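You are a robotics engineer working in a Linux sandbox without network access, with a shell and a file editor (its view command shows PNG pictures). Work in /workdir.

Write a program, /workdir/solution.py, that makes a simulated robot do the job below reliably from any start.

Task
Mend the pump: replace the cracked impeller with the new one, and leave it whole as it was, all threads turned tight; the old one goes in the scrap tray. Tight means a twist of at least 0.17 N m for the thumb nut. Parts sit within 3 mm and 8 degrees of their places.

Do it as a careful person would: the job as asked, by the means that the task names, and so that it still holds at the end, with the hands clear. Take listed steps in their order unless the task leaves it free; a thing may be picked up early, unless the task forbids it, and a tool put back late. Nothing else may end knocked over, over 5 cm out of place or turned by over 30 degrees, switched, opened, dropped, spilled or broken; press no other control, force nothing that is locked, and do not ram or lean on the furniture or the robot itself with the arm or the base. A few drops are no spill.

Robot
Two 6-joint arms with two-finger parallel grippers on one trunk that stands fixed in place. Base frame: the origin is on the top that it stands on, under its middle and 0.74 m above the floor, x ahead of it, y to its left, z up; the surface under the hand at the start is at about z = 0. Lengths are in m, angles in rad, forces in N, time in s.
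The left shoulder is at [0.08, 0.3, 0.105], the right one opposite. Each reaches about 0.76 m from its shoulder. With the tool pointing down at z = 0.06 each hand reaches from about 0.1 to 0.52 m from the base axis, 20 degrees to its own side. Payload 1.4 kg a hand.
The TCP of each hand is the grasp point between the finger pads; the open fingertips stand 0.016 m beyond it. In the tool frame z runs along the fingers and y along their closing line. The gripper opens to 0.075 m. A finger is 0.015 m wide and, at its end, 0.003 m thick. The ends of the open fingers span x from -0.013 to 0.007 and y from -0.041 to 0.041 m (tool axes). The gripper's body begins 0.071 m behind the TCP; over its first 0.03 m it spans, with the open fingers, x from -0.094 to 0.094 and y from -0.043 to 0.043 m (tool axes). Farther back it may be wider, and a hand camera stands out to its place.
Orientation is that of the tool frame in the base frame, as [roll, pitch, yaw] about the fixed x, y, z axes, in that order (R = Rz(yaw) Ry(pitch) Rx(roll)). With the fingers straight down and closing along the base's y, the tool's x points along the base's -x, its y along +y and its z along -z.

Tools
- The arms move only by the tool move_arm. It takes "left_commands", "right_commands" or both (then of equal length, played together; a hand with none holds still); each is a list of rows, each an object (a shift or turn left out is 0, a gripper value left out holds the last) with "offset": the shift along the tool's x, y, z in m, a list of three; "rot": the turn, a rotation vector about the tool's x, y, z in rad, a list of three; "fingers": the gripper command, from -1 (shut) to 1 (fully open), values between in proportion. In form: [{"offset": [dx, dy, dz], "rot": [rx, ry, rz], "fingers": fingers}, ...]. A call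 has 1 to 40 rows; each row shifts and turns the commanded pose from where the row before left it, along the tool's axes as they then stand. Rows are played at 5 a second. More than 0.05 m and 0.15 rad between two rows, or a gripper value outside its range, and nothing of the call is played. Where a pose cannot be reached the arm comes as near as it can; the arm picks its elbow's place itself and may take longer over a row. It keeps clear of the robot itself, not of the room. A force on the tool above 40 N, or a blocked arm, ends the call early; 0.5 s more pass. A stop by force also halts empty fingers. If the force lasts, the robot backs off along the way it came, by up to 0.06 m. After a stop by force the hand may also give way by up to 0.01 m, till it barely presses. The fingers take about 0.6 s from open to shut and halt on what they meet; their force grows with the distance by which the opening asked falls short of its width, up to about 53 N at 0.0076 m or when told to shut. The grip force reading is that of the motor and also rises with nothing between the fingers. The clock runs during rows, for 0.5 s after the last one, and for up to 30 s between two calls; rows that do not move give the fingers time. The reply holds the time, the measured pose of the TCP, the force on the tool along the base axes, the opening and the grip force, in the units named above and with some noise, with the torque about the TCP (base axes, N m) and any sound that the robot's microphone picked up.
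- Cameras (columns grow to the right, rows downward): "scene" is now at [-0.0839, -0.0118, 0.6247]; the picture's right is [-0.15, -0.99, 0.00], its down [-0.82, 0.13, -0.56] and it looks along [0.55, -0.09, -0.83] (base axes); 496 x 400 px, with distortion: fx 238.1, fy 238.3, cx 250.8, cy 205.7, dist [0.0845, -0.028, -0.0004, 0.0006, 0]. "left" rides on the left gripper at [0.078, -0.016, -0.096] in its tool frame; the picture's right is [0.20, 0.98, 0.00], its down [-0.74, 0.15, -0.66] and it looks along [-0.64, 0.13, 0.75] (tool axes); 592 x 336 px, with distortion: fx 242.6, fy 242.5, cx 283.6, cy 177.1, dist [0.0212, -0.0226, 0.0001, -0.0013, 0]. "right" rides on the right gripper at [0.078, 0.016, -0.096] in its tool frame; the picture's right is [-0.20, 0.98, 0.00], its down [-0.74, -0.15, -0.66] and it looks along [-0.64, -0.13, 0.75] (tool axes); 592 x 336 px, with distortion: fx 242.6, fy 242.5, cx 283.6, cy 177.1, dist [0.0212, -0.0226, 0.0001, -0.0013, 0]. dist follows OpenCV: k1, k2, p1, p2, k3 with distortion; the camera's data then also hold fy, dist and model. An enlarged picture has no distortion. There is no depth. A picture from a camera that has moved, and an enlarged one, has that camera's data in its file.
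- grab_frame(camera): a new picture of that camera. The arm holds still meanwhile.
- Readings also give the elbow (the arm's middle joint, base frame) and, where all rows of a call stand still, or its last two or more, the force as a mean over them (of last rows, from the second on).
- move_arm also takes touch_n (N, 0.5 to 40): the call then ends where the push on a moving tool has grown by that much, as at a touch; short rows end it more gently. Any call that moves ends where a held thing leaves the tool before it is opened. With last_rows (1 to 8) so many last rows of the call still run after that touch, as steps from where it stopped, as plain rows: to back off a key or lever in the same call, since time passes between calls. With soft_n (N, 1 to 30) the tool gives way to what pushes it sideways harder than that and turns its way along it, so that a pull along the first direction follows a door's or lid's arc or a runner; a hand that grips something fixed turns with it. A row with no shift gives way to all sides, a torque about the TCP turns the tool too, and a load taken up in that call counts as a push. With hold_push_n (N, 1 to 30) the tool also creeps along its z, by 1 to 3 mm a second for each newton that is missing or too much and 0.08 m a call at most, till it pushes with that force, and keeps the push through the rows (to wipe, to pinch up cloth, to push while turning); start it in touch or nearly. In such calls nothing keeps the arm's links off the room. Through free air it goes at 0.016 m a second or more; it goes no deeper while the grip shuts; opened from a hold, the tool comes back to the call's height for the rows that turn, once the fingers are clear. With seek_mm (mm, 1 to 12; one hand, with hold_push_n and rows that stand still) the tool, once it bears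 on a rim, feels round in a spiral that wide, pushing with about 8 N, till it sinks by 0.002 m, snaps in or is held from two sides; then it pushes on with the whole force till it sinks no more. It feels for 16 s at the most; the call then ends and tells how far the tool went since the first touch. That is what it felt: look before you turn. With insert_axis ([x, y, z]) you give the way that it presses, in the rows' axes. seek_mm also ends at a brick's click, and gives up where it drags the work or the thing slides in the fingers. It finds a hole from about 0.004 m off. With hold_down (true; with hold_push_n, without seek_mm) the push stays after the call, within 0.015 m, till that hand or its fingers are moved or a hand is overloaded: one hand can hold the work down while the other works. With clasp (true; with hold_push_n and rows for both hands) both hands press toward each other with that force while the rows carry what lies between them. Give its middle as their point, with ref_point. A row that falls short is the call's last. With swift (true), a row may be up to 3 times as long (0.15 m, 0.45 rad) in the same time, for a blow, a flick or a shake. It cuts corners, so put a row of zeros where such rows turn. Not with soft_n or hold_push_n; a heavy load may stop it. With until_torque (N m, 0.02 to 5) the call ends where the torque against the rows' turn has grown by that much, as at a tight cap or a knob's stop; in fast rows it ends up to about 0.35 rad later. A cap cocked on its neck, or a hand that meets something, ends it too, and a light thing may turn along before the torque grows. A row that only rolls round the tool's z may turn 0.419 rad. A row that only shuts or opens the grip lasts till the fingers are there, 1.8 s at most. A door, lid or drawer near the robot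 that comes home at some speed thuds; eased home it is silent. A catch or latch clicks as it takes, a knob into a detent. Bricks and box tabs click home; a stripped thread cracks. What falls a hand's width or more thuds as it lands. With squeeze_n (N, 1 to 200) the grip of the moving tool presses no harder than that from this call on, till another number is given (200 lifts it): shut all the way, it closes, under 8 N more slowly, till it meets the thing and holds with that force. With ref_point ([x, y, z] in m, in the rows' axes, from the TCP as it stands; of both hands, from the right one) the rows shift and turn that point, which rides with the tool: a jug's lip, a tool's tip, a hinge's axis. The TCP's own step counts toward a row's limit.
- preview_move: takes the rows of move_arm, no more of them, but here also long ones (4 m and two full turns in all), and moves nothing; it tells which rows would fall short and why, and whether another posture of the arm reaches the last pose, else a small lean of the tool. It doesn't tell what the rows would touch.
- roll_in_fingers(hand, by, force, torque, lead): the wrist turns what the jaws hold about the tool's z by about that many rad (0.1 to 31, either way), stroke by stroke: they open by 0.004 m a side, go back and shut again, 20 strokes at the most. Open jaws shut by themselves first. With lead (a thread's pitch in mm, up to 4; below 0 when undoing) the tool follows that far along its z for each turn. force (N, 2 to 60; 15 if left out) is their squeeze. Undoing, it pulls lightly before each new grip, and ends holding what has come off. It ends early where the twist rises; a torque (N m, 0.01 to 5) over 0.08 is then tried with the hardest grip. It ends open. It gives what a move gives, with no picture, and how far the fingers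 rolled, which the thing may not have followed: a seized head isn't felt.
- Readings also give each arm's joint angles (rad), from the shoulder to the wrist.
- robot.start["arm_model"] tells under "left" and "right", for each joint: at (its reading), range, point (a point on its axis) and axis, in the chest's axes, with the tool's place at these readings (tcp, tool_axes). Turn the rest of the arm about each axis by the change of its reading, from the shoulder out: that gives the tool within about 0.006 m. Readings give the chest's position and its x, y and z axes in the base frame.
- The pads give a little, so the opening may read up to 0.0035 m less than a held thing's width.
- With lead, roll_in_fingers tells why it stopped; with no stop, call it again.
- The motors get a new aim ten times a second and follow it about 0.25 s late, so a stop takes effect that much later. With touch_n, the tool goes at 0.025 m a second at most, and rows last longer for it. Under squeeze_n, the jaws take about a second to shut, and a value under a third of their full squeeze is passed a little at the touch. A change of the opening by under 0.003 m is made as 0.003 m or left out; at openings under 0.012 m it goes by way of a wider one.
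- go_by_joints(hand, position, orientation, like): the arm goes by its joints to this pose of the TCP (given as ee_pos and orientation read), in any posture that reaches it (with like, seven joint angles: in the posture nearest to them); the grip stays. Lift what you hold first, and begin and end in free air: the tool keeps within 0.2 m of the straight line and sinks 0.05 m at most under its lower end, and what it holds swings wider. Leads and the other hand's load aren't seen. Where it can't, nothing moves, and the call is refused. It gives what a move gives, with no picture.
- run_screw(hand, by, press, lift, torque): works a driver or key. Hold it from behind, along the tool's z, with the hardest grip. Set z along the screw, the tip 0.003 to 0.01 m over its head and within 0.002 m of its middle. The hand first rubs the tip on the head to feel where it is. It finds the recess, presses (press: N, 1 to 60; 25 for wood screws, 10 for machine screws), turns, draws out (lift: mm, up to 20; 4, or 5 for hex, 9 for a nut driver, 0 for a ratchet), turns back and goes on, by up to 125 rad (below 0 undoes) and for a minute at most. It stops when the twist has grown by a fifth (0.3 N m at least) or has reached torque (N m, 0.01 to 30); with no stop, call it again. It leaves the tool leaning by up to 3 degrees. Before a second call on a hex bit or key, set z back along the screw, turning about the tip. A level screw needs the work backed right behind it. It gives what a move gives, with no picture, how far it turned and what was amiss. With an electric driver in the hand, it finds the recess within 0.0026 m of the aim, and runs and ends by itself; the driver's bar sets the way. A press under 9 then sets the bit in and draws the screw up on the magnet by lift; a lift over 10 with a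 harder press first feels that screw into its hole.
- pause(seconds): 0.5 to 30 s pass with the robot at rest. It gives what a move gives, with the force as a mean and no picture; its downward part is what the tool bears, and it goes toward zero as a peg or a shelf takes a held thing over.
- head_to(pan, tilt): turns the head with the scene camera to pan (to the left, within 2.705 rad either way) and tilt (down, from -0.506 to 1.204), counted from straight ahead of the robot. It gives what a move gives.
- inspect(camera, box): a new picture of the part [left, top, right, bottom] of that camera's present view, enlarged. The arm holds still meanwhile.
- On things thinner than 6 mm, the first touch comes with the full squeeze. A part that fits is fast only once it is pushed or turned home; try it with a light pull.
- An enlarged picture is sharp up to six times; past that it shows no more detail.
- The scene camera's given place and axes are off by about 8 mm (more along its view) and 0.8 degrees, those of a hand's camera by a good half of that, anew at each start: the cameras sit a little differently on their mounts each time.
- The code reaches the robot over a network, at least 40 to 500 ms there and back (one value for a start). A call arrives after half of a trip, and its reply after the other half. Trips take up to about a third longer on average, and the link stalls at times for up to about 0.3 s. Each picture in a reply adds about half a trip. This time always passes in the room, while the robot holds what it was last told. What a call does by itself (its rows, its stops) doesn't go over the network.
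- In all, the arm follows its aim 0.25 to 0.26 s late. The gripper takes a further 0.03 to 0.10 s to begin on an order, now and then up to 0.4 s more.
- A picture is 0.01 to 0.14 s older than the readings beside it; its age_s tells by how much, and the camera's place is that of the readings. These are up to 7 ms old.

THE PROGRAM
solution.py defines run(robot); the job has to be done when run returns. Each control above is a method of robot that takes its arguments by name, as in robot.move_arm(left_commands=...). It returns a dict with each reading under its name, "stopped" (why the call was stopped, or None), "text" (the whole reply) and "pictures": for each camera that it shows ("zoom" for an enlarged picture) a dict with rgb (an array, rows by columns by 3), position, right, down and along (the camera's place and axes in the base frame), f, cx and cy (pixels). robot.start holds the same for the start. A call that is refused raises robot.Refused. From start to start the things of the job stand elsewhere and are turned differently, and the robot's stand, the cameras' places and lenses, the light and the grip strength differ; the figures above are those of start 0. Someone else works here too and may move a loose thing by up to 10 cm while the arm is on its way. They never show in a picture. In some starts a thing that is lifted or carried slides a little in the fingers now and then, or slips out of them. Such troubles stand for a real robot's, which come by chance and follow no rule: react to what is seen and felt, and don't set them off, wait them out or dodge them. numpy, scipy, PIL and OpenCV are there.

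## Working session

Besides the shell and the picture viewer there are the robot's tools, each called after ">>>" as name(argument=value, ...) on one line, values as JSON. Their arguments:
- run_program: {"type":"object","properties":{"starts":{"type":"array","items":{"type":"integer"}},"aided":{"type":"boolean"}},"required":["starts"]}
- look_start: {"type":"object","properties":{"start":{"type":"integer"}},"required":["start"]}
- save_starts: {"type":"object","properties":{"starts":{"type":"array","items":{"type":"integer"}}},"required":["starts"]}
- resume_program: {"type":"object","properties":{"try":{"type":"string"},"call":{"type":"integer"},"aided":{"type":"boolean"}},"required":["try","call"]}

Start 0 reads:
time_s: 0.0
left_ee_pos: [0.3961, 0.2961, 0.121]
left_orientation: [-3.136, -0.01, -3.14]
left_wrist_force: [0.1, 0.7, 0.6]
left_wrist_torque: [-0.03, 0.03, 0.0]
left_opening: 0.075
left_grip_force: 0.0
left_joint angles: [0.009, 0.433, 0.0, 1.312, 1.405, 1.566, 0.009]
left_elbow: [0.1913, 0.2991, 0.3449]
right_ee_pos: [0.3961, -0.2952, 0.1246]
right_orientation: [3.134, -0.019, 3.14]
right_wrist_force: [-0.1, 0.0, -0.2]
right_wrist_torque: [-0.01, 0.02, 0.02]
right_opening: 0.075
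right_grip_force: 0.1
right_joint angles: [0.009, 0.445, 0.0, 1.285, 1.431, 1.564, 0.01]
right_elbow: [0.1929, -0.2989, 0.3433]
chest position: [0.0, -0.0001, 0.105]
chest axes: [[1.0, 0.0, 0.0], [0.0, 1.0, 0.0], [0.0, 0.0, 1.0]]
head pan, tilt: [-0.154, 0.977]
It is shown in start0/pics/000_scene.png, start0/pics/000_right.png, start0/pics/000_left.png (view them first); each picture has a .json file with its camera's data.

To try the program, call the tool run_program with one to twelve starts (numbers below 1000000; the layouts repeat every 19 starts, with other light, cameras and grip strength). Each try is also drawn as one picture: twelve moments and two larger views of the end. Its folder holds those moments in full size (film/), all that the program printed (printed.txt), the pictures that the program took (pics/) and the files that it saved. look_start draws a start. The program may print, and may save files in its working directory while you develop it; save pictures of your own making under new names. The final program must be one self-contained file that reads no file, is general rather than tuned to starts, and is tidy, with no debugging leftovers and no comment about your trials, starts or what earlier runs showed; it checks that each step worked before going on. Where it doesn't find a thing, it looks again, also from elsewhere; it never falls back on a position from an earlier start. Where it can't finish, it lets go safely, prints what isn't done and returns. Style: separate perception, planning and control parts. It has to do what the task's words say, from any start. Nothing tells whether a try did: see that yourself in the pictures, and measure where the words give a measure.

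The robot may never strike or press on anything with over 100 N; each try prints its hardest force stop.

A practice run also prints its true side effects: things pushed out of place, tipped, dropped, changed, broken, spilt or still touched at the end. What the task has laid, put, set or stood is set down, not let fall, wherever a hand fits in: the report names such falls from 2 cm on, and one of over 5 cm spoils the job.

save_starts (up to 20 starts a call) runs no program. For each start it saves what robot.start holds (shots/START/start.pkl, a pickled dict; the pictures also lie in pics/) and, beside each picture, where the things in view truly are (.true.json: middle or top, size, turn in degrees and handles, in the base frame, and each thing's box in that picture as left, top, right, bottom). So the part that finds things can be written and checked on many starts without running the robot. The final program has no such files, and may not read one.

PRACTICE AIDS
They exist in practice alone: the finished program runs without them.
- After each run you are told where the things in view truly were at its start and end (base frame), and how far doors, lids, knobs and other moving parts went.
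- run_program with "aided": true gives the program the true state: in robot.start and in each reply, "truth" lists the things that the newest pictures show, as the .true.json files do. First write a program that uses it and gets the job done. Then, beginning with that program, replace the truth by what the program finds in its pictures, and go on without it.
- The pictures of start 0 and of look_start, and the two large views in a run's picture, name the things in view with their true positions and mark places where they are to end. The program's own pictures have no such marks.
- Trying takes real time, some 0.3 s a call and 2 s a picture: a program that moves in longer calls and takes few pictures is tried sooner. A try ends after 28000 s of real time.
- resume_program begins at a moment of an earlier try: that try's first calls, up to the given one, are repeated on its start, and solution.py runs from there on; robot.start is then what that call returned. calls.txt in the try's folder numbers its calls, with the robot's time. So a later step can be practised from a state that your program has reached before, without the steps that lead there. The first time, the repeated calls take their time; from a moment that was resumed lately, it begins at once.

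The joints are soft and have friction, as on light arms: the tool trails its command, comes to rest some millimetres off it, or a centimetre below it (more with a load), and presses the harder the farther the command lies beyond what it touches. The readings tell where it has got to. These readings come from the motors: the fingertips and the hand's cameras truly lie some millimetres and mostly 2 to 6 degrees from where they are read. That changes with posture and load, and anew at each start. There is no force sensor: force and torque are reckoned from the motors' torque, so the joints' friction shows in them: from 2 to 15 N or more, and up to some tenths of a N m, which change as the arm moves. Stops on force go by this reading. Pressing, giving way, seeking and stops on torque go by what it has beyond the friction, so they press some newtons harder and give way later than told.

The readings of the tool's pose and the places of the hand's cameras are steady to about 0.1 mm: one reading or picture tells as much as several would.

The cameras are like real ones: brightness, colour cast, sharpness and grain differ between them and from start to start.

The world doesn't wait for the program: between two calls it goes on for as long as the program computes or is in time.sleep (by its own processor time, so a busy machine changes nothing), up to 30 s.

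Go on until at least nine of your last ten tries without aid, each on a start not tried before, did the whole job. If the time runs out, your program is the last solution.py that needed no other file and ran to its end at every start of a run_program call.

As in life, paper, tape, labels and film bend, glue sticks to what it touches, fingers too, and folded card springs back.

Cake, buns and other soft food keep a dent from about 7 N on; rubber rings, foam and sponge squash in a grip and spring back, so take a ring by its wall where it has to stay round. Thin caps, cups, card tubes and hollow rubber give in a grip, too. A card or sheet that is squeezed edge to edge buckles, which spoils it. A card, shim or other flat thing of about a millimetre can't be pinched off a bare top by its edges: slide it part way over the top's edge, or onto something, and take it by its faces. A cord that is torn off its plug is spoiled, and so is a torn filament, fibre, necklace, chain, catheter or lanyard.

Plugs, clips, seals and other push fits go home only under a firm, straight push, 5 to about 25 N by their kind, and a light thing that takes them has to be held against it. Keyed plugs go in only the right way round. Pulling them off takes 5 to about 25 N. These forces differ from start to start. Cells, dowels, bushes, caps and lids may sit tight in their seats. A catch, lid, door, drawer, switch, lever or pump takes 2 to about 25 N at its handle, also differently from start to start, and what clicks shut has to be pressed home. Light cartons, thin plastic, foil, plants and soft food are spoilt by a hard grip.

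```bash
cd /workdir; ls -laR . | head -50; cat start0/pics/*.json | head -150
```

```text
.:
total 16
drwxr-xr-x  4 agent agent 4096 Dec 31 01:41 .
drwxr-xr-x 22 root  root  4096 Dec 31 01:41 ..
drwxr-xr-x  2 agent agent 4096 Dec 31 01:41 pics
drwxr-xr-x  3 agent agent 4096 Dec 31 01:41 start0

./pics:
total 8
drwxr-xr-x 2 agent agent 4096 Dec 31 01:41 .
drwxr-xr-x 4 agent agent 4096 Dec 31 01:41 ..

./start0:
total 12
drwxr-xr-x 3 agent agent 4096 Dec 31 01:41 .
drwxr-xr-x 4 agent agent 4096 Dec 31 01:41 ..
drwxr-xr-x 2 agent agent 4096 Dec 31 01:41 pics

./start0/pics:
total 744
drwxr-xr-x 2 agent agent   4096 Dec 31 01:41 .
drwxr-xr-x 3 agent agent   4096 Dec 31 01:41 ..
-rw-r--r-- 1 agent agent    278 Jan  1  1970 000_left.json
-rw-r--r-- 1 agent agent 235406 Jan  1  1970 000_left.png
-rw-r--r-- 1 agent agent    277 Jan  1  1970 000_right.json
-rw-r--r-- 1 agent agent 227469 Jan  1  1970 000_right.png
-rw-r--r-- 1 agent agent    278 Jan  1  1970 000_scene.json
-rw-r--r-- 1 agent agent 271454 Jan  1  1970 000_scene.png
{"position": [0.3186, 0.2796, 0.2179], "right": [-0.2044, 0.9789, -0.0043], "down": [0.7439, 0.1583, 0.6494], "along": [0.6363, 0.1296, -0.7605], "f": 242.6, "cx": 283.6, "cy": 177.1, "fy": 242.5, "dist": [0.0212, -0.0226, 0.0001, -0.0013, 0], "model": "radial", "age_s": 0.043}{"position": [0.3213, -0.2802, 0.2232], "right": [0.2042, 0.9789, 0.0022], "down": [0.7503, -0.158, 0.642], "along": [0.6289, -0.1295, -0.7667], "f": 242.6, "cx": 283.6, "cy": 177.1, "fy": 242.5, "dist": [0.0212, -0.0226, 0.0001, -0.0013, 0], "model": "radial", "age_s": 0.038}{"position": [-0.0839, -0.0118, 0.6247], "right": [-0.1527, -0.9883, 0.0], "down": [-0.819, 0.1265, -0.5597], "along": [0.5532, -0.0855, -0.8287], "f": 238.1, "cx": 250.8, "cy": 205.7, "fy": 238.3, "dist": [0.0845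, -0.028, -0.0004, 0.0006, 0], "model": "radial", "age_s": 0.031}
```

View /workdir/start0/pics/000_scene.png

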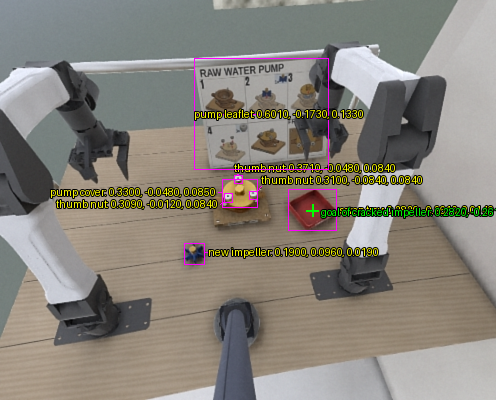

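View /workdir/start0/pics/000_right.png

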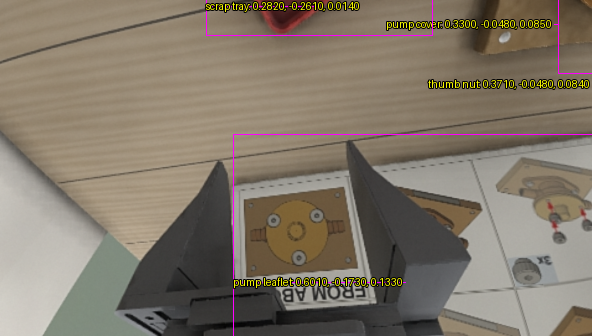

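View /workdir/start0/pics/000_left.png

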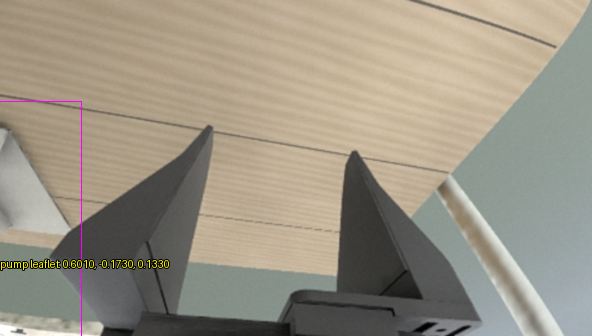

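>>> save_starts(starts=[0,1,2,3,4,5,6,7,8,9,10,11,12,13,14,15,16,17,18])

```text
shots/0: start.pkl, pics/000_scene.true.json, pics/000_right.true.json, pics/000_left.true.json
shots/1: start.pkl, pics/000_scene.true.json, pics/000_right.true.json, pics/000_left.true.json
shots/2: start.pkl, pics/000_scene.true.json, pics/000_right.true.json, pics/000_left.true.json
shots/3: start.pkl, pics/000_scene.true.json, pics/000_right.true.json, pics/000_left.true.json
shots/4: start.pkl, pics/000_scene.true.json, pics/000_right.true.json, pics/000_left.true.json
shots/5: start.pkl, pics/000_scene.true.json, pics/000_right.true.json, pics/000_left.true.json
shots/6: start.pkl, pics/000_scene.true.json, pics/000_right.true.json, pics/000_left.true.json
shots/7: start.pkl, pics/000_scene.true.json, pics/000_right.true.json, pics/000_left.true.json
shots/8: start.pkl, pics/000_scene.true.json, pics/000_right.true.json, pics/000_left.true.json
shots/9: start.pkl, pics/000_scene.true.json, pics/000_right.true.json, pics/000_left.true.json
shots/10: start.pkl, pics/000_scene.true.json, pics/000_right.true.json, pics/000_left.true.json
shots/11: start.pkl, pics/000_scene.true.json, pics/000_right.true.json, pics/000_left.true.json
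shots/12: start.pkl, pics/000_scene.true.json, pics/000_right.true.json, pics/000_left.true.json
shots/13: start.pkl, pics/000_scene.true.json, pics/000_right.true.json, pics/000_left.true.json
shots/14: start.pkl, pics/000_scene.true.json, pics/000_right.true.json, pics/000_left.true.json
shots/15: start.pkl, pics/000_scene.true.json, pics/000_right.true.json, pics/000_left.true.json
shots/16: start.pkl, pics/000_scene.true.json, pics/000_right.true.json, pics/000_left.true.json
shots/17: start.pkl, pics/000_scene.true.json, pics/000_right.true.json, pics/000_left.true.json
shots/18: start.pkl, pics/000_scene.true.json, pics/000_right.true.json, pics/000_left.true.json
```

```bash
cd /workdir; ls -R shots | head -40; cat shots/0/pics/*scene.true.json; nproc; free -g; python -c "import cv2, numpy, scipy; print(cv2.__version__, numpy.__version__, scipy.__version__)"; python --version; pip list 2>/dev/null
```

```text
shots:
0
1
10
11
12
13
14
15
16
17
18
2
3
4
5
6
7
8
9

shots/0:
pics
start.pkl

shots/0/pics:
000_left.json
000_left.png
000_left.true.json
000_right.json
000_right.png
000_right.true.json
000_scene.json
000_scene.png
000_scene.true.json

shots/1:
pics
start.pkl

{"time_s": 0.0, "things": [{"name": "new impeller", "centre": [0.19, 0.096, 0.019], "size": [0.055, 0.048, 0.039], "yaw": 63.0, "tilt": 0, "foot_top_z": [0.0, 0.039], "box": [184, 243, 204, 264]}, {"name": "pump cover", "centre": [0.33, -0.048, 0.085], "size": [0.1, 0.1, 0.025], "yaw": -90.0, "tilt": 0, "foot_top_z": [0.072, 0.097], "box": [222, 179, 257, 207]}, {"name": "thumb nut", "centre": [0.371, -0.048, 0.084], "size": [0.023, 0.023, 0.016], "yaw": -90.0, "tilt": 0, "foot_top_z": [0.076, 0.092], "box": [234, 175, 242, 183]}, {"name": "thumb nut", "centre": [0.309, -0.012, 0.084], "size": [0.023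, 0.023, 0.016], "yaw": -90.0, "tilt": 0, "foot_top_z": [0.076, 0.092], "box": [224, 193, 232, 202]}, {"name": "thumb nut", "centre": [0.31, -0.084, 0.084], "size": [0.023, 0.023, 0.016], "yaw": -90.0, "tilt": 0, "foot_top_z": [0.076, 0.092], "box": [249, 191, 257, 199]}, {"name": "scrap", "top": [0.282, -0.261, 0.004], "size": [0.104, 0.094], "yaw": -67.0}, {"name": "scrap tray", "centre": [0.282, -0.261, 0.014], "size": [0.11, 0.1, 0.028], "yaw": -67.0, "tilt": 0, "foot_top_z": [0.0, 0.028], "box": [288, 189, 336, 230]}, {"name": "pump leaflet", "centre": [0.601, -0.173, 0.133], "size": [0.42, 0.193, 0.265], "yaw": -90.0, "tilt": 0, "foot_top_z": [0.0, 0.265], "box": [194, 58, 328, 169]}]}2
               total        used        free      shared  buff/cache   available
Mem:               3           0           3           0           0           3
Swap:              0           0           0
4.12.0 2.3.5 1.16.1
Python 3.13.15
```

```bash
cd /workdir; python - <<'E'
import json,pickle
for s in range(19):
    t=json.load(open(f'shots/{s}/pics/000_scene.true.json'))
    print('start',s)
    for th in t['things']:
        print('   ',th['name'],th.get('centre',th.get('top')),th['size'],th['yaw'],th.get('foot_top_z'))
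d=pickle.load(open('shots/0/start.pkl','rb'))
for k,v in d.items():
    if k!='pictures': print(k,v)
print({k:{kk:(vv if kk!='rgb' else vv.shape) for kk,vv in v.items()} for k,v in d['pictures'].items()})
E
```

```text
start 0
    new impeller [0.19, 0.096, 0.019] [0.055, 0.048, 0.039] 63.0 [0.0, 0.039]
    pump cover [0.33, -0.048, 0.085] [0.1, 0.1, 0.025] -90.0 [0.072, 0.097]
    thumb nut [0.371, -0.048, 0.084] [0.023, 0.023, 0.016] -90.0 [0.076, 0.092]
    thumb nut [0.309, -0.012, 0.084] [0.023, 0.023, 0.016] -90.0 [0.076, 0.092]
    thumb nut [0.31, -0.084, 0.084] [0.023, 0.023, 0.016] -90.0 [0.076, 0.092]
    scrap [0.282, -0.261, 0.004] [0.104, 0.094] -67.0 None
    scrap tray [0.282, -0.261, 0.014] [0.11, 0.1, 0.028] -67.0 [0.0, 0.028]
    pump leaflet [0.601, -0.173, 0.133] [0.42, 0.193, 0.265] -90.0 [0.0, 0.265]
start 1
    new impeller [0.302, 0.117, 0.019] [0.055, 0.048, 0.039] -180.0 [0.0, 0.039]
    pump cover [0.28, -0.048, 0.085] [0.1, 0.1, 0.025] -90.0 [0.072, 0.097]
    thumb nut [0.321, -0.048, 0.084] [0.023, 0.023, 0.016] -90.0 [0.076, 0.092]
    thumb nut [0.259, -0.012, 0.084] [0.023, 0.023, 0.016] -90.0 [0.076, 0.092]
    thumb nut [0.26, -0.084, 0.084] [0.023, 0.023, 0.016] -90.0 [0.076, 0.092]
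    scrap [0.192, -0.225, 0.004] [0.104, 0.094] -115.0 None
    scrap tray [0.192, -0.225, 0.014] [0.11, 0.1, 0.028] -115.0 [0.0, 0.028]
    pump leaflet [0.554, -0.077, 0.133] [0.42, 0.193, 0.265] -98.0 [0.0, 0.265]
start 2
    new impeller [0.173, 0.142, 0.019] [0.055, 0.048, 0.039] -7.0 [0.0, 0.039]
    pump cover [0.33, 0.052, 0.085] [0.1, 0.1, 0.025] -90.0 [0.072, 0.097]
    thumb nut [0.371, 0.052, 0.084] [0.023, 0.023, 0.016] -90.0 [0.076, 0.092]
    thumb nut [0.309, 0.088, 0.084] [0.023, 0.023, 0.016] -90.0 [0.076, 0.092]
    thumb nut [0.31, 0.016, 0.084] [0.023, 0.023, 0.016] -90.0 [0.076, 0.092]
    scrap [0.28, -0.129, 0.004] [0.104, 0.094] -96.0 None
    scrap tray [0.28, -0.129, 0.014] [0.11, 0.1, 0.028] -96.0 [0.0, 0.028]
    pump leaflet [0.605, 0.144, 0.133] [0.42, 0.193, 0.265] -91.0 [0.0, 0.265]
start 3
    new impeller [0.23, 0.26, 0.019] [0.055, 0.048, 0.039] -157.0 [0.0, 0.039]
    pump cover [0.23, 0.052, 0.085] [0.1, 0.1, 0.025] -90.0 [0.072, 0.097]
    thumb nut [0.271, 0.052, 0.084] [0.023, 0.023, 0.016] -90.0 [0.076, 0.092]
    thumb nut [0.209, 0.088, 0.084] [0.023, 0.023, 0.016] -90.0 [0.076, 0.092]
    thumb nut [0.21, 0.016, 0.084] [0.023, 0.023, 0.016] -90.0 [0.076, 0.092]
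    scrap [0.251, -0.146, 0.004] [0.104, 0.094] -105.0 None
    scrap tray [0.251, -0.146, 0.014] [0.11, 0.1, 0.028] -105.0 [0.0, 0.028]
    pump leaflet [0.488, -0.061, 0.133] [0.42, 0.193, 0.265] -102.0 [0.0, 0.265]
start 4
    new impeller [0.166, 0.135, 0.019] [0.055, 0.048, 0.039] 4.0 [0.0, 0.039]
    pump cover [0.28, 0.052, 0.085] [0.1, 0.1, 0.025] -90.0 [0.072, 0.097]
    thumb nut [0.321, 0.052, 0.084] [0.023, 0.023, 0.016] -90.0 [0.076, 0.092]
    thumb nut [0.259, 0.088, 0.084] [0.023, 0.023, 0.016] -90.0 [0.076, 0.092]
    thumb nut [0.26, 0.016, 0.084] [0.023, 0.023, 0.016] -90.0 [0.076, 0.092]
    scrap [0.16, -0.083, 0.004] [0.104, 0.094] -127.0 None
    pump leaflet [0.494, -0.005, 0.133] [0.42, 0.193, 0.265] -78.0 [0.0, 0.265]
    scrap tray [0.16, -0.083, 0.014] [0.11, 0.1, 0.028] -127.0 [0.0, 0.028]
start 5
    new impeller [0.296, 0.134, 0.019] [0.055, 0.048, 0.039] 179.0 [0.0, 0.039]
    pump cover [0.28, -0.048, 0.085] [0.1, 0.1, 0.025] -90.0 [0.072, 0.097]
    thumb nut [0.321, -0.048, 0.084] [0.023, 0.023, 0.016] -90.0 [0.076, 0.092]
    thumb nut [0.259, -0.012, 0.084] [0.023, 0.023, 0.016] -90.0 [0.076, 0.092]
    thumb nut [0.26, -0.084, 0.084] [0.023, 0.023, 0.016] -90.0 [0.076, 0.092]
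    scrap [0.229, -0.256, 0.004] [0.104, 0.094] -64.0 None
    pump leaflet [0.509, -0.126, 0.133] [0.42, 0.193, 0.265] -78.0 [0.0, 0.265]
    scrap tray [0.229, -0.256, 0.014] [0.11, 0.1, 0.028] -64.0 [0.0, 0.028]
start 6
    new impeller [0.22, 0.118, 0.019] [0.055, 0.048, 0.039] -64.0 [0.0, 0.039]
    pump cover [0.33, 0.002, 0.085] [0.1, 0.1, 0.025] -90.0 [0.072, 0.097]
    thumb nut [0.371, 0.002, 0.084] [0.023, 0.023, 0.016] -90.0 [0.076, 0.092]
    thumb nut [0.309, 0.038, 0.084] [0.023, 0.023, 0.016] -90.0 [0.076, 0.092]
    thumb nut [0.31, -0.034, 0.084] [0.023, 0.023, 0.016] -90.0 [0.076, 0.092]
    scrap [0.271, -0.19, 0.004] [0.104, 0.094] -59.0 None
    scrap tray [0.271, -0.19, 0.014] [0.11, 0.1, 0.028] -59.0 [0.0, 0.028]
    pump leaflet [0.566, 0.015, 0.133] [0.42, 0.193, 0.265] -99.0 [0.0, 0.265]
start 7
    new impeller [0.34, 0.152, 0.019] [0.055, 0.048, 0.039] -116.0 [0.0, 0.039]
    pump cover [0.28, -0.048, 0.085] [0.1, 0.1, 0.025] -90.0 [0.072, 0.097]
    thumb nut [0.321, -0.048, 0.084] [0.023, 0.023, 0.016] -90.0 [0.076, 0.092]
    thumb nut [0.259, -0.012, 0.084] [0.023, 0.023, 0.016] -90.0 [0.076, 0.092]
    thumb nut [0.26, -0.084, 0.084] [0.023, 0.023, 0.016] -90.0 [0.076, 0.092]
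    scrap [0.28, -0.272, 0.004] [0.104, 0.094] -99.0 None
    scrap tray [0.28, -0.272, 0.014] [0.11, 0.1, 0.028] -99.0 [0.0, 0.028]
    pump leaflet [0.485, -0.172, 0.133] [0.42, 0.193, 0.265] -100.0 [0.0, 0.265]
start 8
    new impeller [0.25, 0.2, 0.019] [0.055, 0.048, 0.039] 31.0 [0.0, 0.039]
    pump cover [0.33, 0.052, 0.085] [0.1, 0.1, 0.025] -90.0 [0.072, 0.097]
    thumb nut [0.371, 0.052, 0.084] [0.023, 0.023, 0.016] -90.0 [0.076, 0.092]
    thumb nut [0.309, 0.088, 0.084] [0.023, 0.023, 0.016] -90.0 [0.076, 0.092]
    thumb nut [0.31, 0.016, 0.084] [0.023, 0.023, 0.016] -90.0 [0.076, 0.092]
    scrap [0.309, -0.185, 0.004] [0.104, 0.094] -105.0 None
    scrap tray [0.309, -0.185, 0.014] [0.11, 0.1, 0.028] -105.0 [0.0, 0.028]
    pump leaflet [0.521, -0.073, 0.133] [0.42, 0.193, 0.265] -96.0 [0.0, 0.265]
start 9
    new impeller [0.359, 0.207, 0.019] [0.055, 0.048, 0.039] 80.0 [0.0, 0.039]
    pump cover [0.28, 0.052, 0.085] [0.1, 0.1, 0.025] -90.0 [0.072, 0.097]
    thumb nut [0.321, 0.052, 0.084] [0.023, 0.023, 0.016] -90.0 [0.076, 0.092]
    thumb nut [0.259, 0.088, 0.084] [0.023, 0.023, 0.016] -90.0 [0.076, 0.092]
    thumb nut [0.26, 0.016, 0.084] [0.023, 0.023, 0.016] -90.0 [0.076, 0.092]
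    scrap [0.144, -0.093, 0.004] [0.104, 0.094] -101.0 None
    pump leaflet [0.568, 0.093, 0.133] [0.42, 0.193, 0.265] -88.0 [0.0, 0.265]
    scrap tray [0.144, -0.093, 0.014] [0.11, 0.1, 0.028] -101.0 [0.0, 0.028]
start 10
    new impeller [0.287, 0.192, 0.019] [0.055, 0.048, 0.039] 144.0 [0.0, 0.039]
    pump cover [0.33, 0.052, 0.085] [0.1, 0.1, 0.025] -90.0 [0.072, 0.097]
    thumb nut [0.371, 0.052, 0.084] [0.023, 0.023, 0.016] -90.0 [0.076, 0.092]
    thumb nut [0.309, 0.088, 0.084] [0.023, 0.023, 0.016] -90.0 [0.076, 0.092]
    thumb nut [0.31, 0.016, 0.084] [0.023, 0.023, 0.016] -90.0 [0.076, 0.092]
    scrap [0.23, -0.159, 0.004] [0.104, 0.094] -67.0 None
    pump leaflet [0.523, 0.147, 0.133] [0.42, 0.193, 0.265] -94.0 [0.0, 0.265]
    scrap tray [0.23, -0.159, 0.014] [0.11, 0.1, 0.028] -67.0 [0.0, 0.028]
start 11
    new impeller [0.176, -0.084, 0.019] [0.055, 0.048, 0.039] 94.0 [0.0, 0.039]
    pump cover [0.28, 0.002, 0.085] [0.1, 0.1, 0.025] -90.0 [0.072, 0.097]
    thumb nut [0.321, 0.002, 0.084] [0.023, 0.023, 0.016] -90.0 [0.076, 0.092]
    thumb nut [0.259, 0.038, 0.084] [0.023, 0.023, 0.016] -90.0 [0.076, 0.092]
    thumb nut [0.26, -0.034, 0.084] [0.023, 0.023, 0.016] -90.0 [0.076, 0.092]
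    scrap [0.265, -0.207, 0.004] [0.104, 0.094] -97.0 None
    scrap tray [0.265, -0.207, 0.014] [0.11, 0.1, 0.028] -97.0 [0.0, 0.028]
    pump leaflet [0.512, 0.056, 0.133] [0.42, 0.193, 0.265] -70.0 [0.0, 0.265]
start 12
    new impeller [0.232, 0.062, 0.019] [0.055, 0.048, 0.039] 178.0 [0.0, 0.039]
    pump cover [0.23, -0.098, 0.085] [0.1, 0.1, 0.025] -90.0 [0.072, 0.097]
    thumb nut [0.271, -0.098, 0.084] [0.023, 0.023, 0.016] -90.0 [0.076, 0.092]
    thumb nut [0.209, -0.062, 0.084] [0.023, 0.023, 0.016] -90.0 [0.076, 0.092]
    thumb nut [0.21, -0.134, 0.084] [0.023, 0.023, 0.016] -90.0 [0.076, 0.092]
    scrap [0.259, -0.335, 0.004] [0.104, 0.094] -74.0 None
    scrap tray [0.259, -0.335, 0.014] [0.11, 0.1, 0.028] -74.0 [0.0, 0.028]
    pump leaflet [0.468, -0.198, 0.133] [0.42, 0.193, 0.265] -98.0 [0.0, 0.265]
start 13
    new impeller [0.197, 0.198, 0.019] [0.055, 0.048, 0.039] -48.0 [0.0, 0.039]
    pump cover [0.33, -0.048, 0.085] [0.1, 0.1, 0.025] -90.0 [0.072, 0.097]
    thumb nut [0.371, -0.048, 0.084] [0.023, 0.023, 0.016] -90.0 [0.076, 0.092]
    thumb nut [0.309, -0.012, 0.084] [0.023, 0.023, 0.016] -90.0 [0.076, 0.092]
    thumb nut [0.31, -0.084, 0.084] [0.023, 0.023, 0.016] -90.0 [0.076, 0.092]
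    scrap [0.305, -0.292, 0.004] [0.104, 0.094] -118.0 None
    scrap tray [0.305, -0.292, 0.014] [0.11, 0.1, 0.028] -118.0 [0.0, 0.028]
    pump leaflet [0.561, -0.084, 0.133] [0.42, 0.193, 0.265] -100.0 [0.0, 0.265]
start 14
    new impeller [0.251, 0.176, 0.019] [0.055, 0.048, 0.039] 28.0 [0.0, 0.039]
    pump cover [0.33, -0.048, 0.085] [0.1, 0.1, 0.025] -90.0 [0.072, 0.097]
    thumb nut [0.371, -0.048, 0.084] [0.023, 0.023, 0.016] -90.0 [0.076, 0.092]
    thumb nut [0.309, -0.012, 0.084] [0.023, 0.023, 0.016] -90.0 [0.076, 0.092]
    thumb nut [0.31, -0.084, 0.084] [0.023, 0.023, 0.016] -90.0 [0.076, 0.092]
    scrap [0.24, -0.238, 0.004] [0.104, 0.094] -102.0 None
    scrap tray [0.24, -0.238, 0.014] [0.11, 0.1, 0.028] -102.0 [0.0, 0.028]
    pump leaflet [0.532, 0.06, 0.133] [0.42, 0.193, 0.265] -90.0 [0.0, 0.265]
start 15
    new impeller [0.218, 0.215, 0.019] [0.055, 0.048, 0.039] -125.0 [0.0, 0.039]
    pump cover [0.23, 0.052, 0.085] [0.1, 0.1, 0.025] -90.0 [0.072, 0.097]
    thumb nut [0.271, 0.052, 0.084] [0.023, 0.023, 0.016] -90.0 [0.076, 0.092]
    thumb nut [0.209, 0.088, 0.084] [0.023, 0.023, 0.016] -90.0 [0.076, 0.092]
    thumb nut [0.21, 0.016, 0.084] [0.023, 0.023, 0.016] -90.0 [0.076, 0.092]
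    scrap [0.164, -0.137, 0.004] [0.104, 0.094] -65.0 None
    scrap tray [0.164, -0.137, 0.014] [0.11, 0.1, 0.028] -65.0 [0.0, 0.028]
    pump leaflet [0.446, -0.077, 0.133] [0.42, 0.193, 0.265] -101.0 [0.0, 0.265]
start 16
    new impeller [0.382, -0.011, 0.019] [0.055, 0.048, 0.039] -169.0 [0.0, 0.039]
    pump cover [0.28, 0.052, 0.085] [0.1, 0.1, 0.025] -90.0 [0.072, 0.097]
    thumb nut [0.321, 0.052, 0.084] [0.023, 0.023, 0.016] -90.0 [0.076, 0.092]
    thumb nut [0.259, 0.088, 0.084] [0.023, 0.023, 0.016] -90.0 [0.076, 0.092]
    thumb nut [0.26, 0.016, 0.084] [0.023, 0.023, 0.016] -90.0 [0.076, 0.092]
    scrap [0.222, -0.123, 0.004] [0.104, 0.094] -93.0 None
    scrap tray [0.222, -0.123, 0.014] [0.11, 0.1, 0.028] -93.0 [0.0, 0.028]
    pump leaflet [0.535, 0.036, 0.133] [0.42, 0.193, 0.265] -89.0 [0.0, 0.265]
start 17
    new impeller [0.158, 0.083, 0.019] [0.055, 0.048, 0.039] 84.0 [0.0, 0.039]
    pump cover [0.28, -0.048, 0.085] [0.1, 0.1, 0.025] -90.0 [0.072, 0.097]
    thumb nut [0.321, -0.048, 0.084] [0.023, 0.023, 0.016] -90.0 [0.076, 0.092]
    thumb nut [0.259, -0.012, 0.084] [0.023, 0.023, 0.016] -90.0 [0.076, 0.092]
    thumb nut [0.26, -0.084, 0.084] [0.023, 0.023, 0.016] -90.0 [0.076, 0.092]
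    scrap [0.341, -0.275, 0.004] [0.104, 0.094] -88.0 None
    scrap tray [0.341, -0.275, 0.014] [0.11, 0.1, 0.028] -88.0 [0.0, 0.028]
    pump leaflet [0.558, -0.069, 0.133] [0.42, 0.193, 0.265] -91.0 [0.0, 0.265]
start 18
    new impeller [0.206, 0.244, 0.019] [0.055, 0.048, 0.039] -118.0 [0.0, 0.039]
    pump cover [0.33, 0.052, 0.085] [0.1, 0.1, 0.025] -90.0 [0.072, 0.097]
    thumb nut [0.371, 0.052, 0.084] [0.023, 0.023, 0.016] -90.0 [0.076, 0.092]
    thumb nut [0.309, 0.088, 0.084] [0.023, 0.023, 0.016] -90.0 [0.076, 0.092]
    thumb nut [0.31, 0.016, 0.084] [0.023, 0.023, 0.016] -90.0 [0.076, 0.092]
    scrap [0.29, -0.127, 0.004] [0.104, 0.094] -117.0 None
    pump leaflet [0.515, 0.11, 0.133] [0.42, 0.193, 0.265] -88.0 [0.0, 0.265]
    scrap tray [0.29, -0.127, 0.014] [0.11, 0.1, 0.028] -117.0 [0.0, 0.028]
stopped None
text time_s: 0.0
left_ee_pos: [0.3961, 0.2961, 0.121]
left_orientation: [-3.136, -0.01, -3.14]
left_wrist_force: [0.1, 0.7, 0.6]
left_wrist_torque: [-0.03, 0.03, 0.0]
left_opening: 0.075
left_grip_force: 0.0
left_joint angles: [0.009, 0.433, 0.0, 1.312, 1.405, 1.566, 0.009]
left_elbow: [0.1913, 0.2991, 0.3449]
right_ee_pos: [0.3961, -0.2952, 0.1246]
right_orientation: [3.134, -0.019, 3.14]
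right_wrist_force: [-0.1, 0.0, -0.2]
right_wrist_torque: [-0.01, 0.02, 0.02]
right_opening: 0.075
right_grip_force: 0.1
right_joint angles: [0.009, 0.445, 0.0, 1.285, 1.431, 1.564, 0.01]
right_elbow: [0.1929, -0.2989, 0.3433]
chest position: [0.0, -0.0001, 0.105]
chest axes: [[1.0, 0.0, 0.0], [0.0, 1.0, 0.0], [0.0, 0.0, 1.0]]
head pan, tilt: [-0.154, 0.977]
time_s 0.0
left_ee_pos [0.3961, 0.2961, 0.121]
left_orientation [-3.136, -0.01, -3.14]
left_wrist_force [0.1, 0.7, 0.6]
left_wrist_torque [-0.03, 0.03, 0.0]
left_opening 0.075
left_grip_force 0.0
left_joint angles [0.009, 0.433, 0.0, 1.312, 1.405, 1.566, 0.009]
left_elbow [0.1913, 0.2991, 0.3449]
right_ee_pos [0.3961, -0.2952, 0.1246]
right_orientation [3.134, -0.019, 3.14]
right_wrist_force [-0.1, 0.0, -0.2]
right_wrist_torque [-0.01, 0.02, 0.02]
right_opening 0.075
right_grip_force 0.1
right_joint angles [0.009, 0.445, 0.0, 1.285, 1.431, 1.564, 0.01]
right_elbow [0.1929, -0.2989, 0.3433]
chest position [0.0, -0.0001, 0.105]
chest axes [[1.0, 0.0, 0.0], [0.0, 1.0, 0.0], [0.0, 0.0, 1.0]]
head pan, tilt [-0.154, 0.977]
arm_model {'left': {'at': [0.00803, 0.43337, 0.00017, 1.31336, 1.40499, 1.56504, 0.0089], 'range': [[-2.58309, 3.01942], [-1.53589, 2.05949], [0.0, 0.0], [0.03491, 3.05433], [-1.53589, 1.53589], [0.03491, 3.10669], [-2.05949, 2.05949]], 'point': [[0.06, 0.3, -0.0409], [0.08, 0.2998, 0.0], [0.08, 0.2998, 0.0], [0.1909, 0.2989, 0.2396], [0.4426, 0.2969, 0.2558], [0.4813, 0.2966, 0.1814], [0.4415, 0.2967, 0.1465]], 'axis': [[0.0, 0.0, -1.0], [0.0081, 1.0, 0.0], [0.0, 0.0, 0.0], [0.0081, 1.0, 0.0], [0.0081, 1.0, 0.0], [0.9999, -0.0081, -0.01], [0.0101, 0.0056, 0.9999]], 'slides': [False, False, False, False, False, False, False], 'tcp': [0.3961, 0.2959, 0.016], 'tool_axes': [[-1.0, -0.0009, 0.0101], [-0.0009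, 1.0, -0.0056], [-0.0101, -0.0056, -0.9999]]}, 'right': {'at': [0.00908, 0.44419, 0.0, 1.28526, 1.43187, 1.56382, 0.01082], 'range': [[-2.58309, 3.01942], [-1.53589, 2.05949], [0.0, 0.0], [0.03491, 3.05433], [-1.53589, 1.53589], [0.03491, 3.10669], [-2.05949, 2.05949]], 'point': [[0.06, -0.3, -0.0409], [0.08, -0.2998, 0.0], [0.08, -0.2998, 0.0], [0.1935, -0.2988, 0.2384], [0.4449, -0.2965, 0.2589], [0.4829, -0.2962, 0.1842], [0.4427, -0.2963, 0.1496]], 'axis': [[0.0, 0.0, 1.0], [-0.009, 1.0, 0.0], [0.0, 0.0, 0.0], [-0.009, 1.0, 0.0], [-0.009, 1.0, 0.0], [-0.9998, -0.009, 0.0199], [-0.0199, 0.0067, -0.9998]], 'slides': [False, False, False, False, False, False, False], 'tcp': [0.3961, -0.2953, 0.0196], 'tool_axes': [[-0.9998, 0.0018, 0.0199], [0.0019, 1.0, 0.0067], [-0.0199, 0.0067, -0.9998]]}}
{'scene': {'position': array([-0.0839, -0.0118,  0.6247]), 'right': array([-0.1527, -0.9883,  0.    ]), 'down': array([-0.819 ,  0.1265, -0.5597]), 'along': array([ 0.5532, -0.0855, -0.8287]), 'f': 238.1, 'cx': 250.8, 'cy': 205.7, 'fy': 238.3, 'dist': array([ 0.0845, -0.028 , -0.0004,  0.0006,  0.    ]), 'model': 'radial', 'age_s': 0.031, 'rgb': (400, 496, 3)}, 'right': {'position': array([ 0.3213, -0.2802,  0.2232]), 'right': array([0.2042, 0.9789, 0.0022]), 'down': array([ 0.7503, -0.158 ,  0.642 ]), 'along': array([ 0.6289, -0.1295, -0.7667]), 'f': 242.6, 'cx': 283.6, 'cy': 177.1, 'fy': 242.5, 'dist': array([ 0.0212, -0.0226,  0.0001, -0.0013,  0.    ]), 'model': 'radial', 'age_s': 0.038, 'rgb': (336, 592, 3)}, 'left': {'position': array([0.3186, 0.2796, 0.2179]), 'right': array([-0.2044,  0.9789, -0.0043]), 'down': array([0.7439, 0.1583, 0.6494]), 'along': array([ 0.6363,  0.1296, -0.7605]), 'f': 242.6, 'cx': 283.6, 'cy': 177.1, 'fy': 242.5, 'dist': array([ 0.0212, -0.0226,  0.0001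, -0.0013,  0.    ]), 'model': 'radial', 'age_s': 0.043, 'rgb': (336, 592, 3)}}
```

```bash
cd /workdir; python - <<'E'
from PIL import Image
ims=[Image.open(f'shots/{s}/pics/000_scene.png') for s in range(19)]
print([i.size for i in ims])
W,H=496,400
for k in range(0,19,12):
    M=Image.new('RGB',(W*4,H*3))
    for i,im in enumerate(ims[k:k+12]):
        M.paste(im,((i%4)*W,(i//4)*H))
    M.save(f'/tmp/m{k}.png')
E
```

```text
[(496, 400), (496, 400), (496, 400), (496, 400), (496, 400), (496, 400), (496, 400), (496, 400), (496, 400), (496, 400), (496, 400), (496, 400), (496, 400), (496, 400), (496, 400), (496, 400), (496, 400), (496, 400), (496, 400)]
```

View /tmp/m0.png

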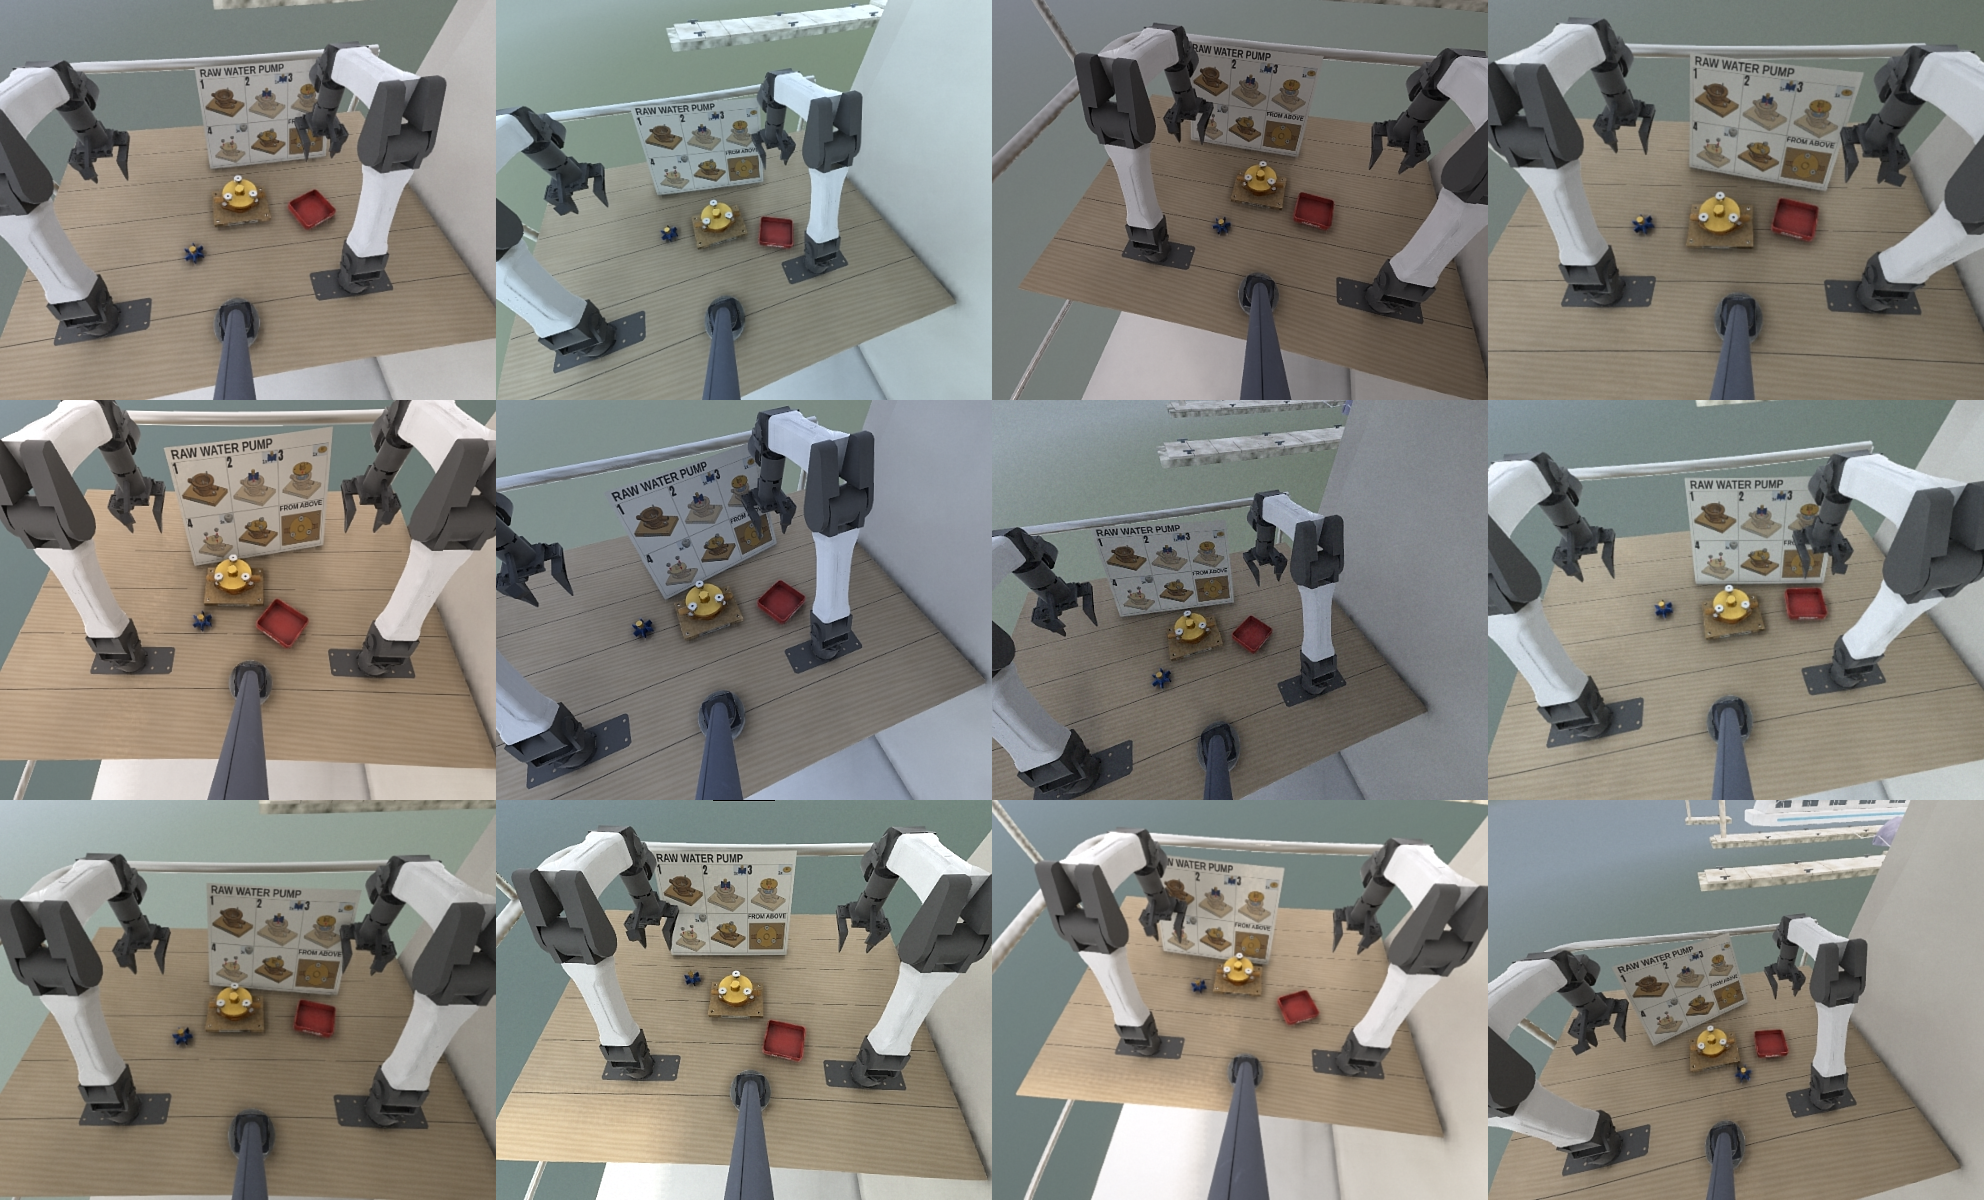

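View /tmp/m12.png

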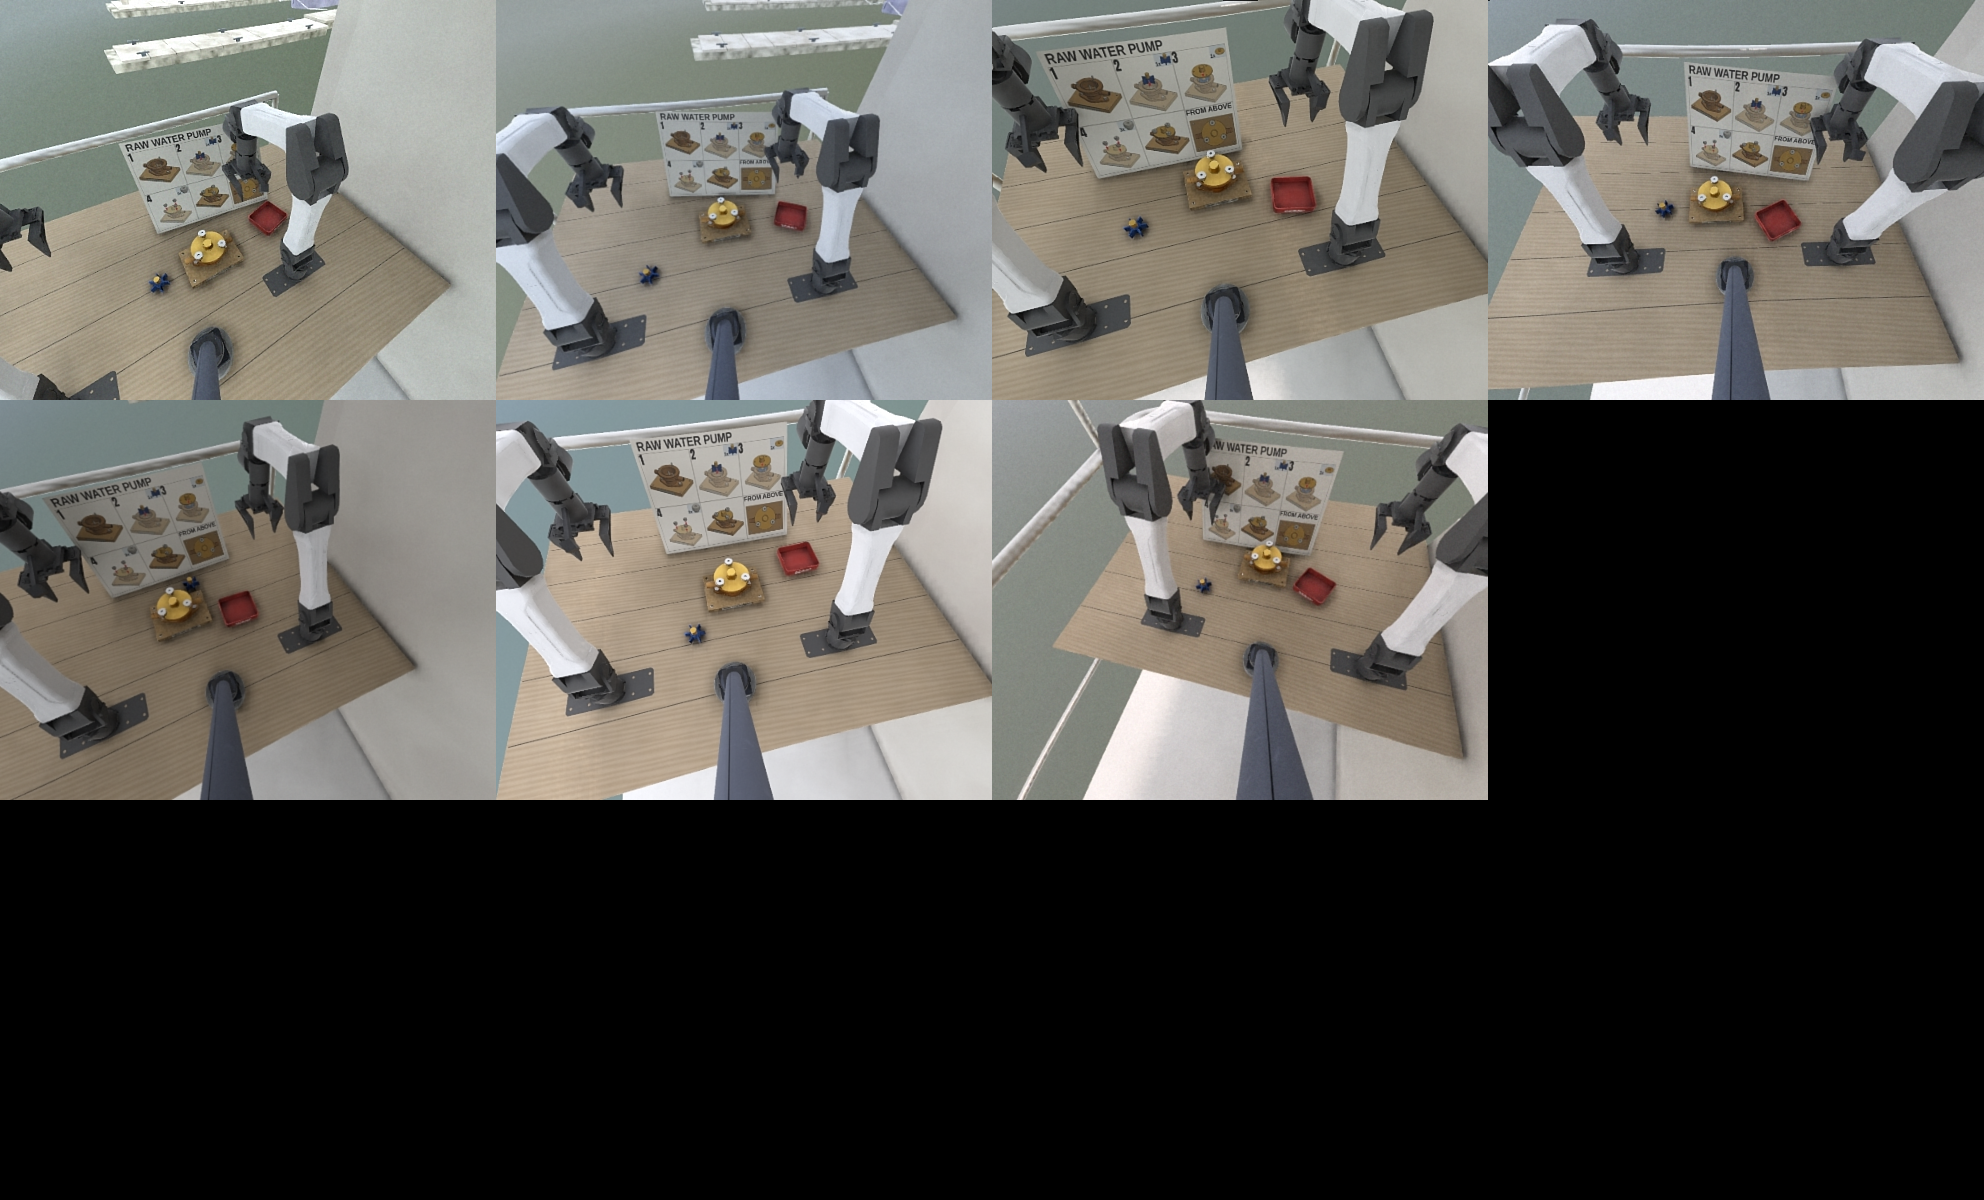

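```bash
cd /workdir; cat > solution.py <<'E'
import numpy as np, json
def run(robot):
    print([a for a in dir(robot) if not a.startswith('_')])
    tr = robot.start.get('truth')
    print(json.dumps(tr, default=str))
    for box in ([160,30,340,185],[165,70,250,125],[215,60,300,120],[255,50,340,110],[165,120,250,180],[210,110,295,170],[255,100,340,160],[195,155,280,220],[175,180,257,246]):
        r = robot.inspect(camera='scene', box=box)
        print({k:(v.shape if k=='rgb' else v) for k,v in r['pictures']['zoom'].items()})
    print(r['text'])
    print(r.keys())
E
```

```text
(no output)
```

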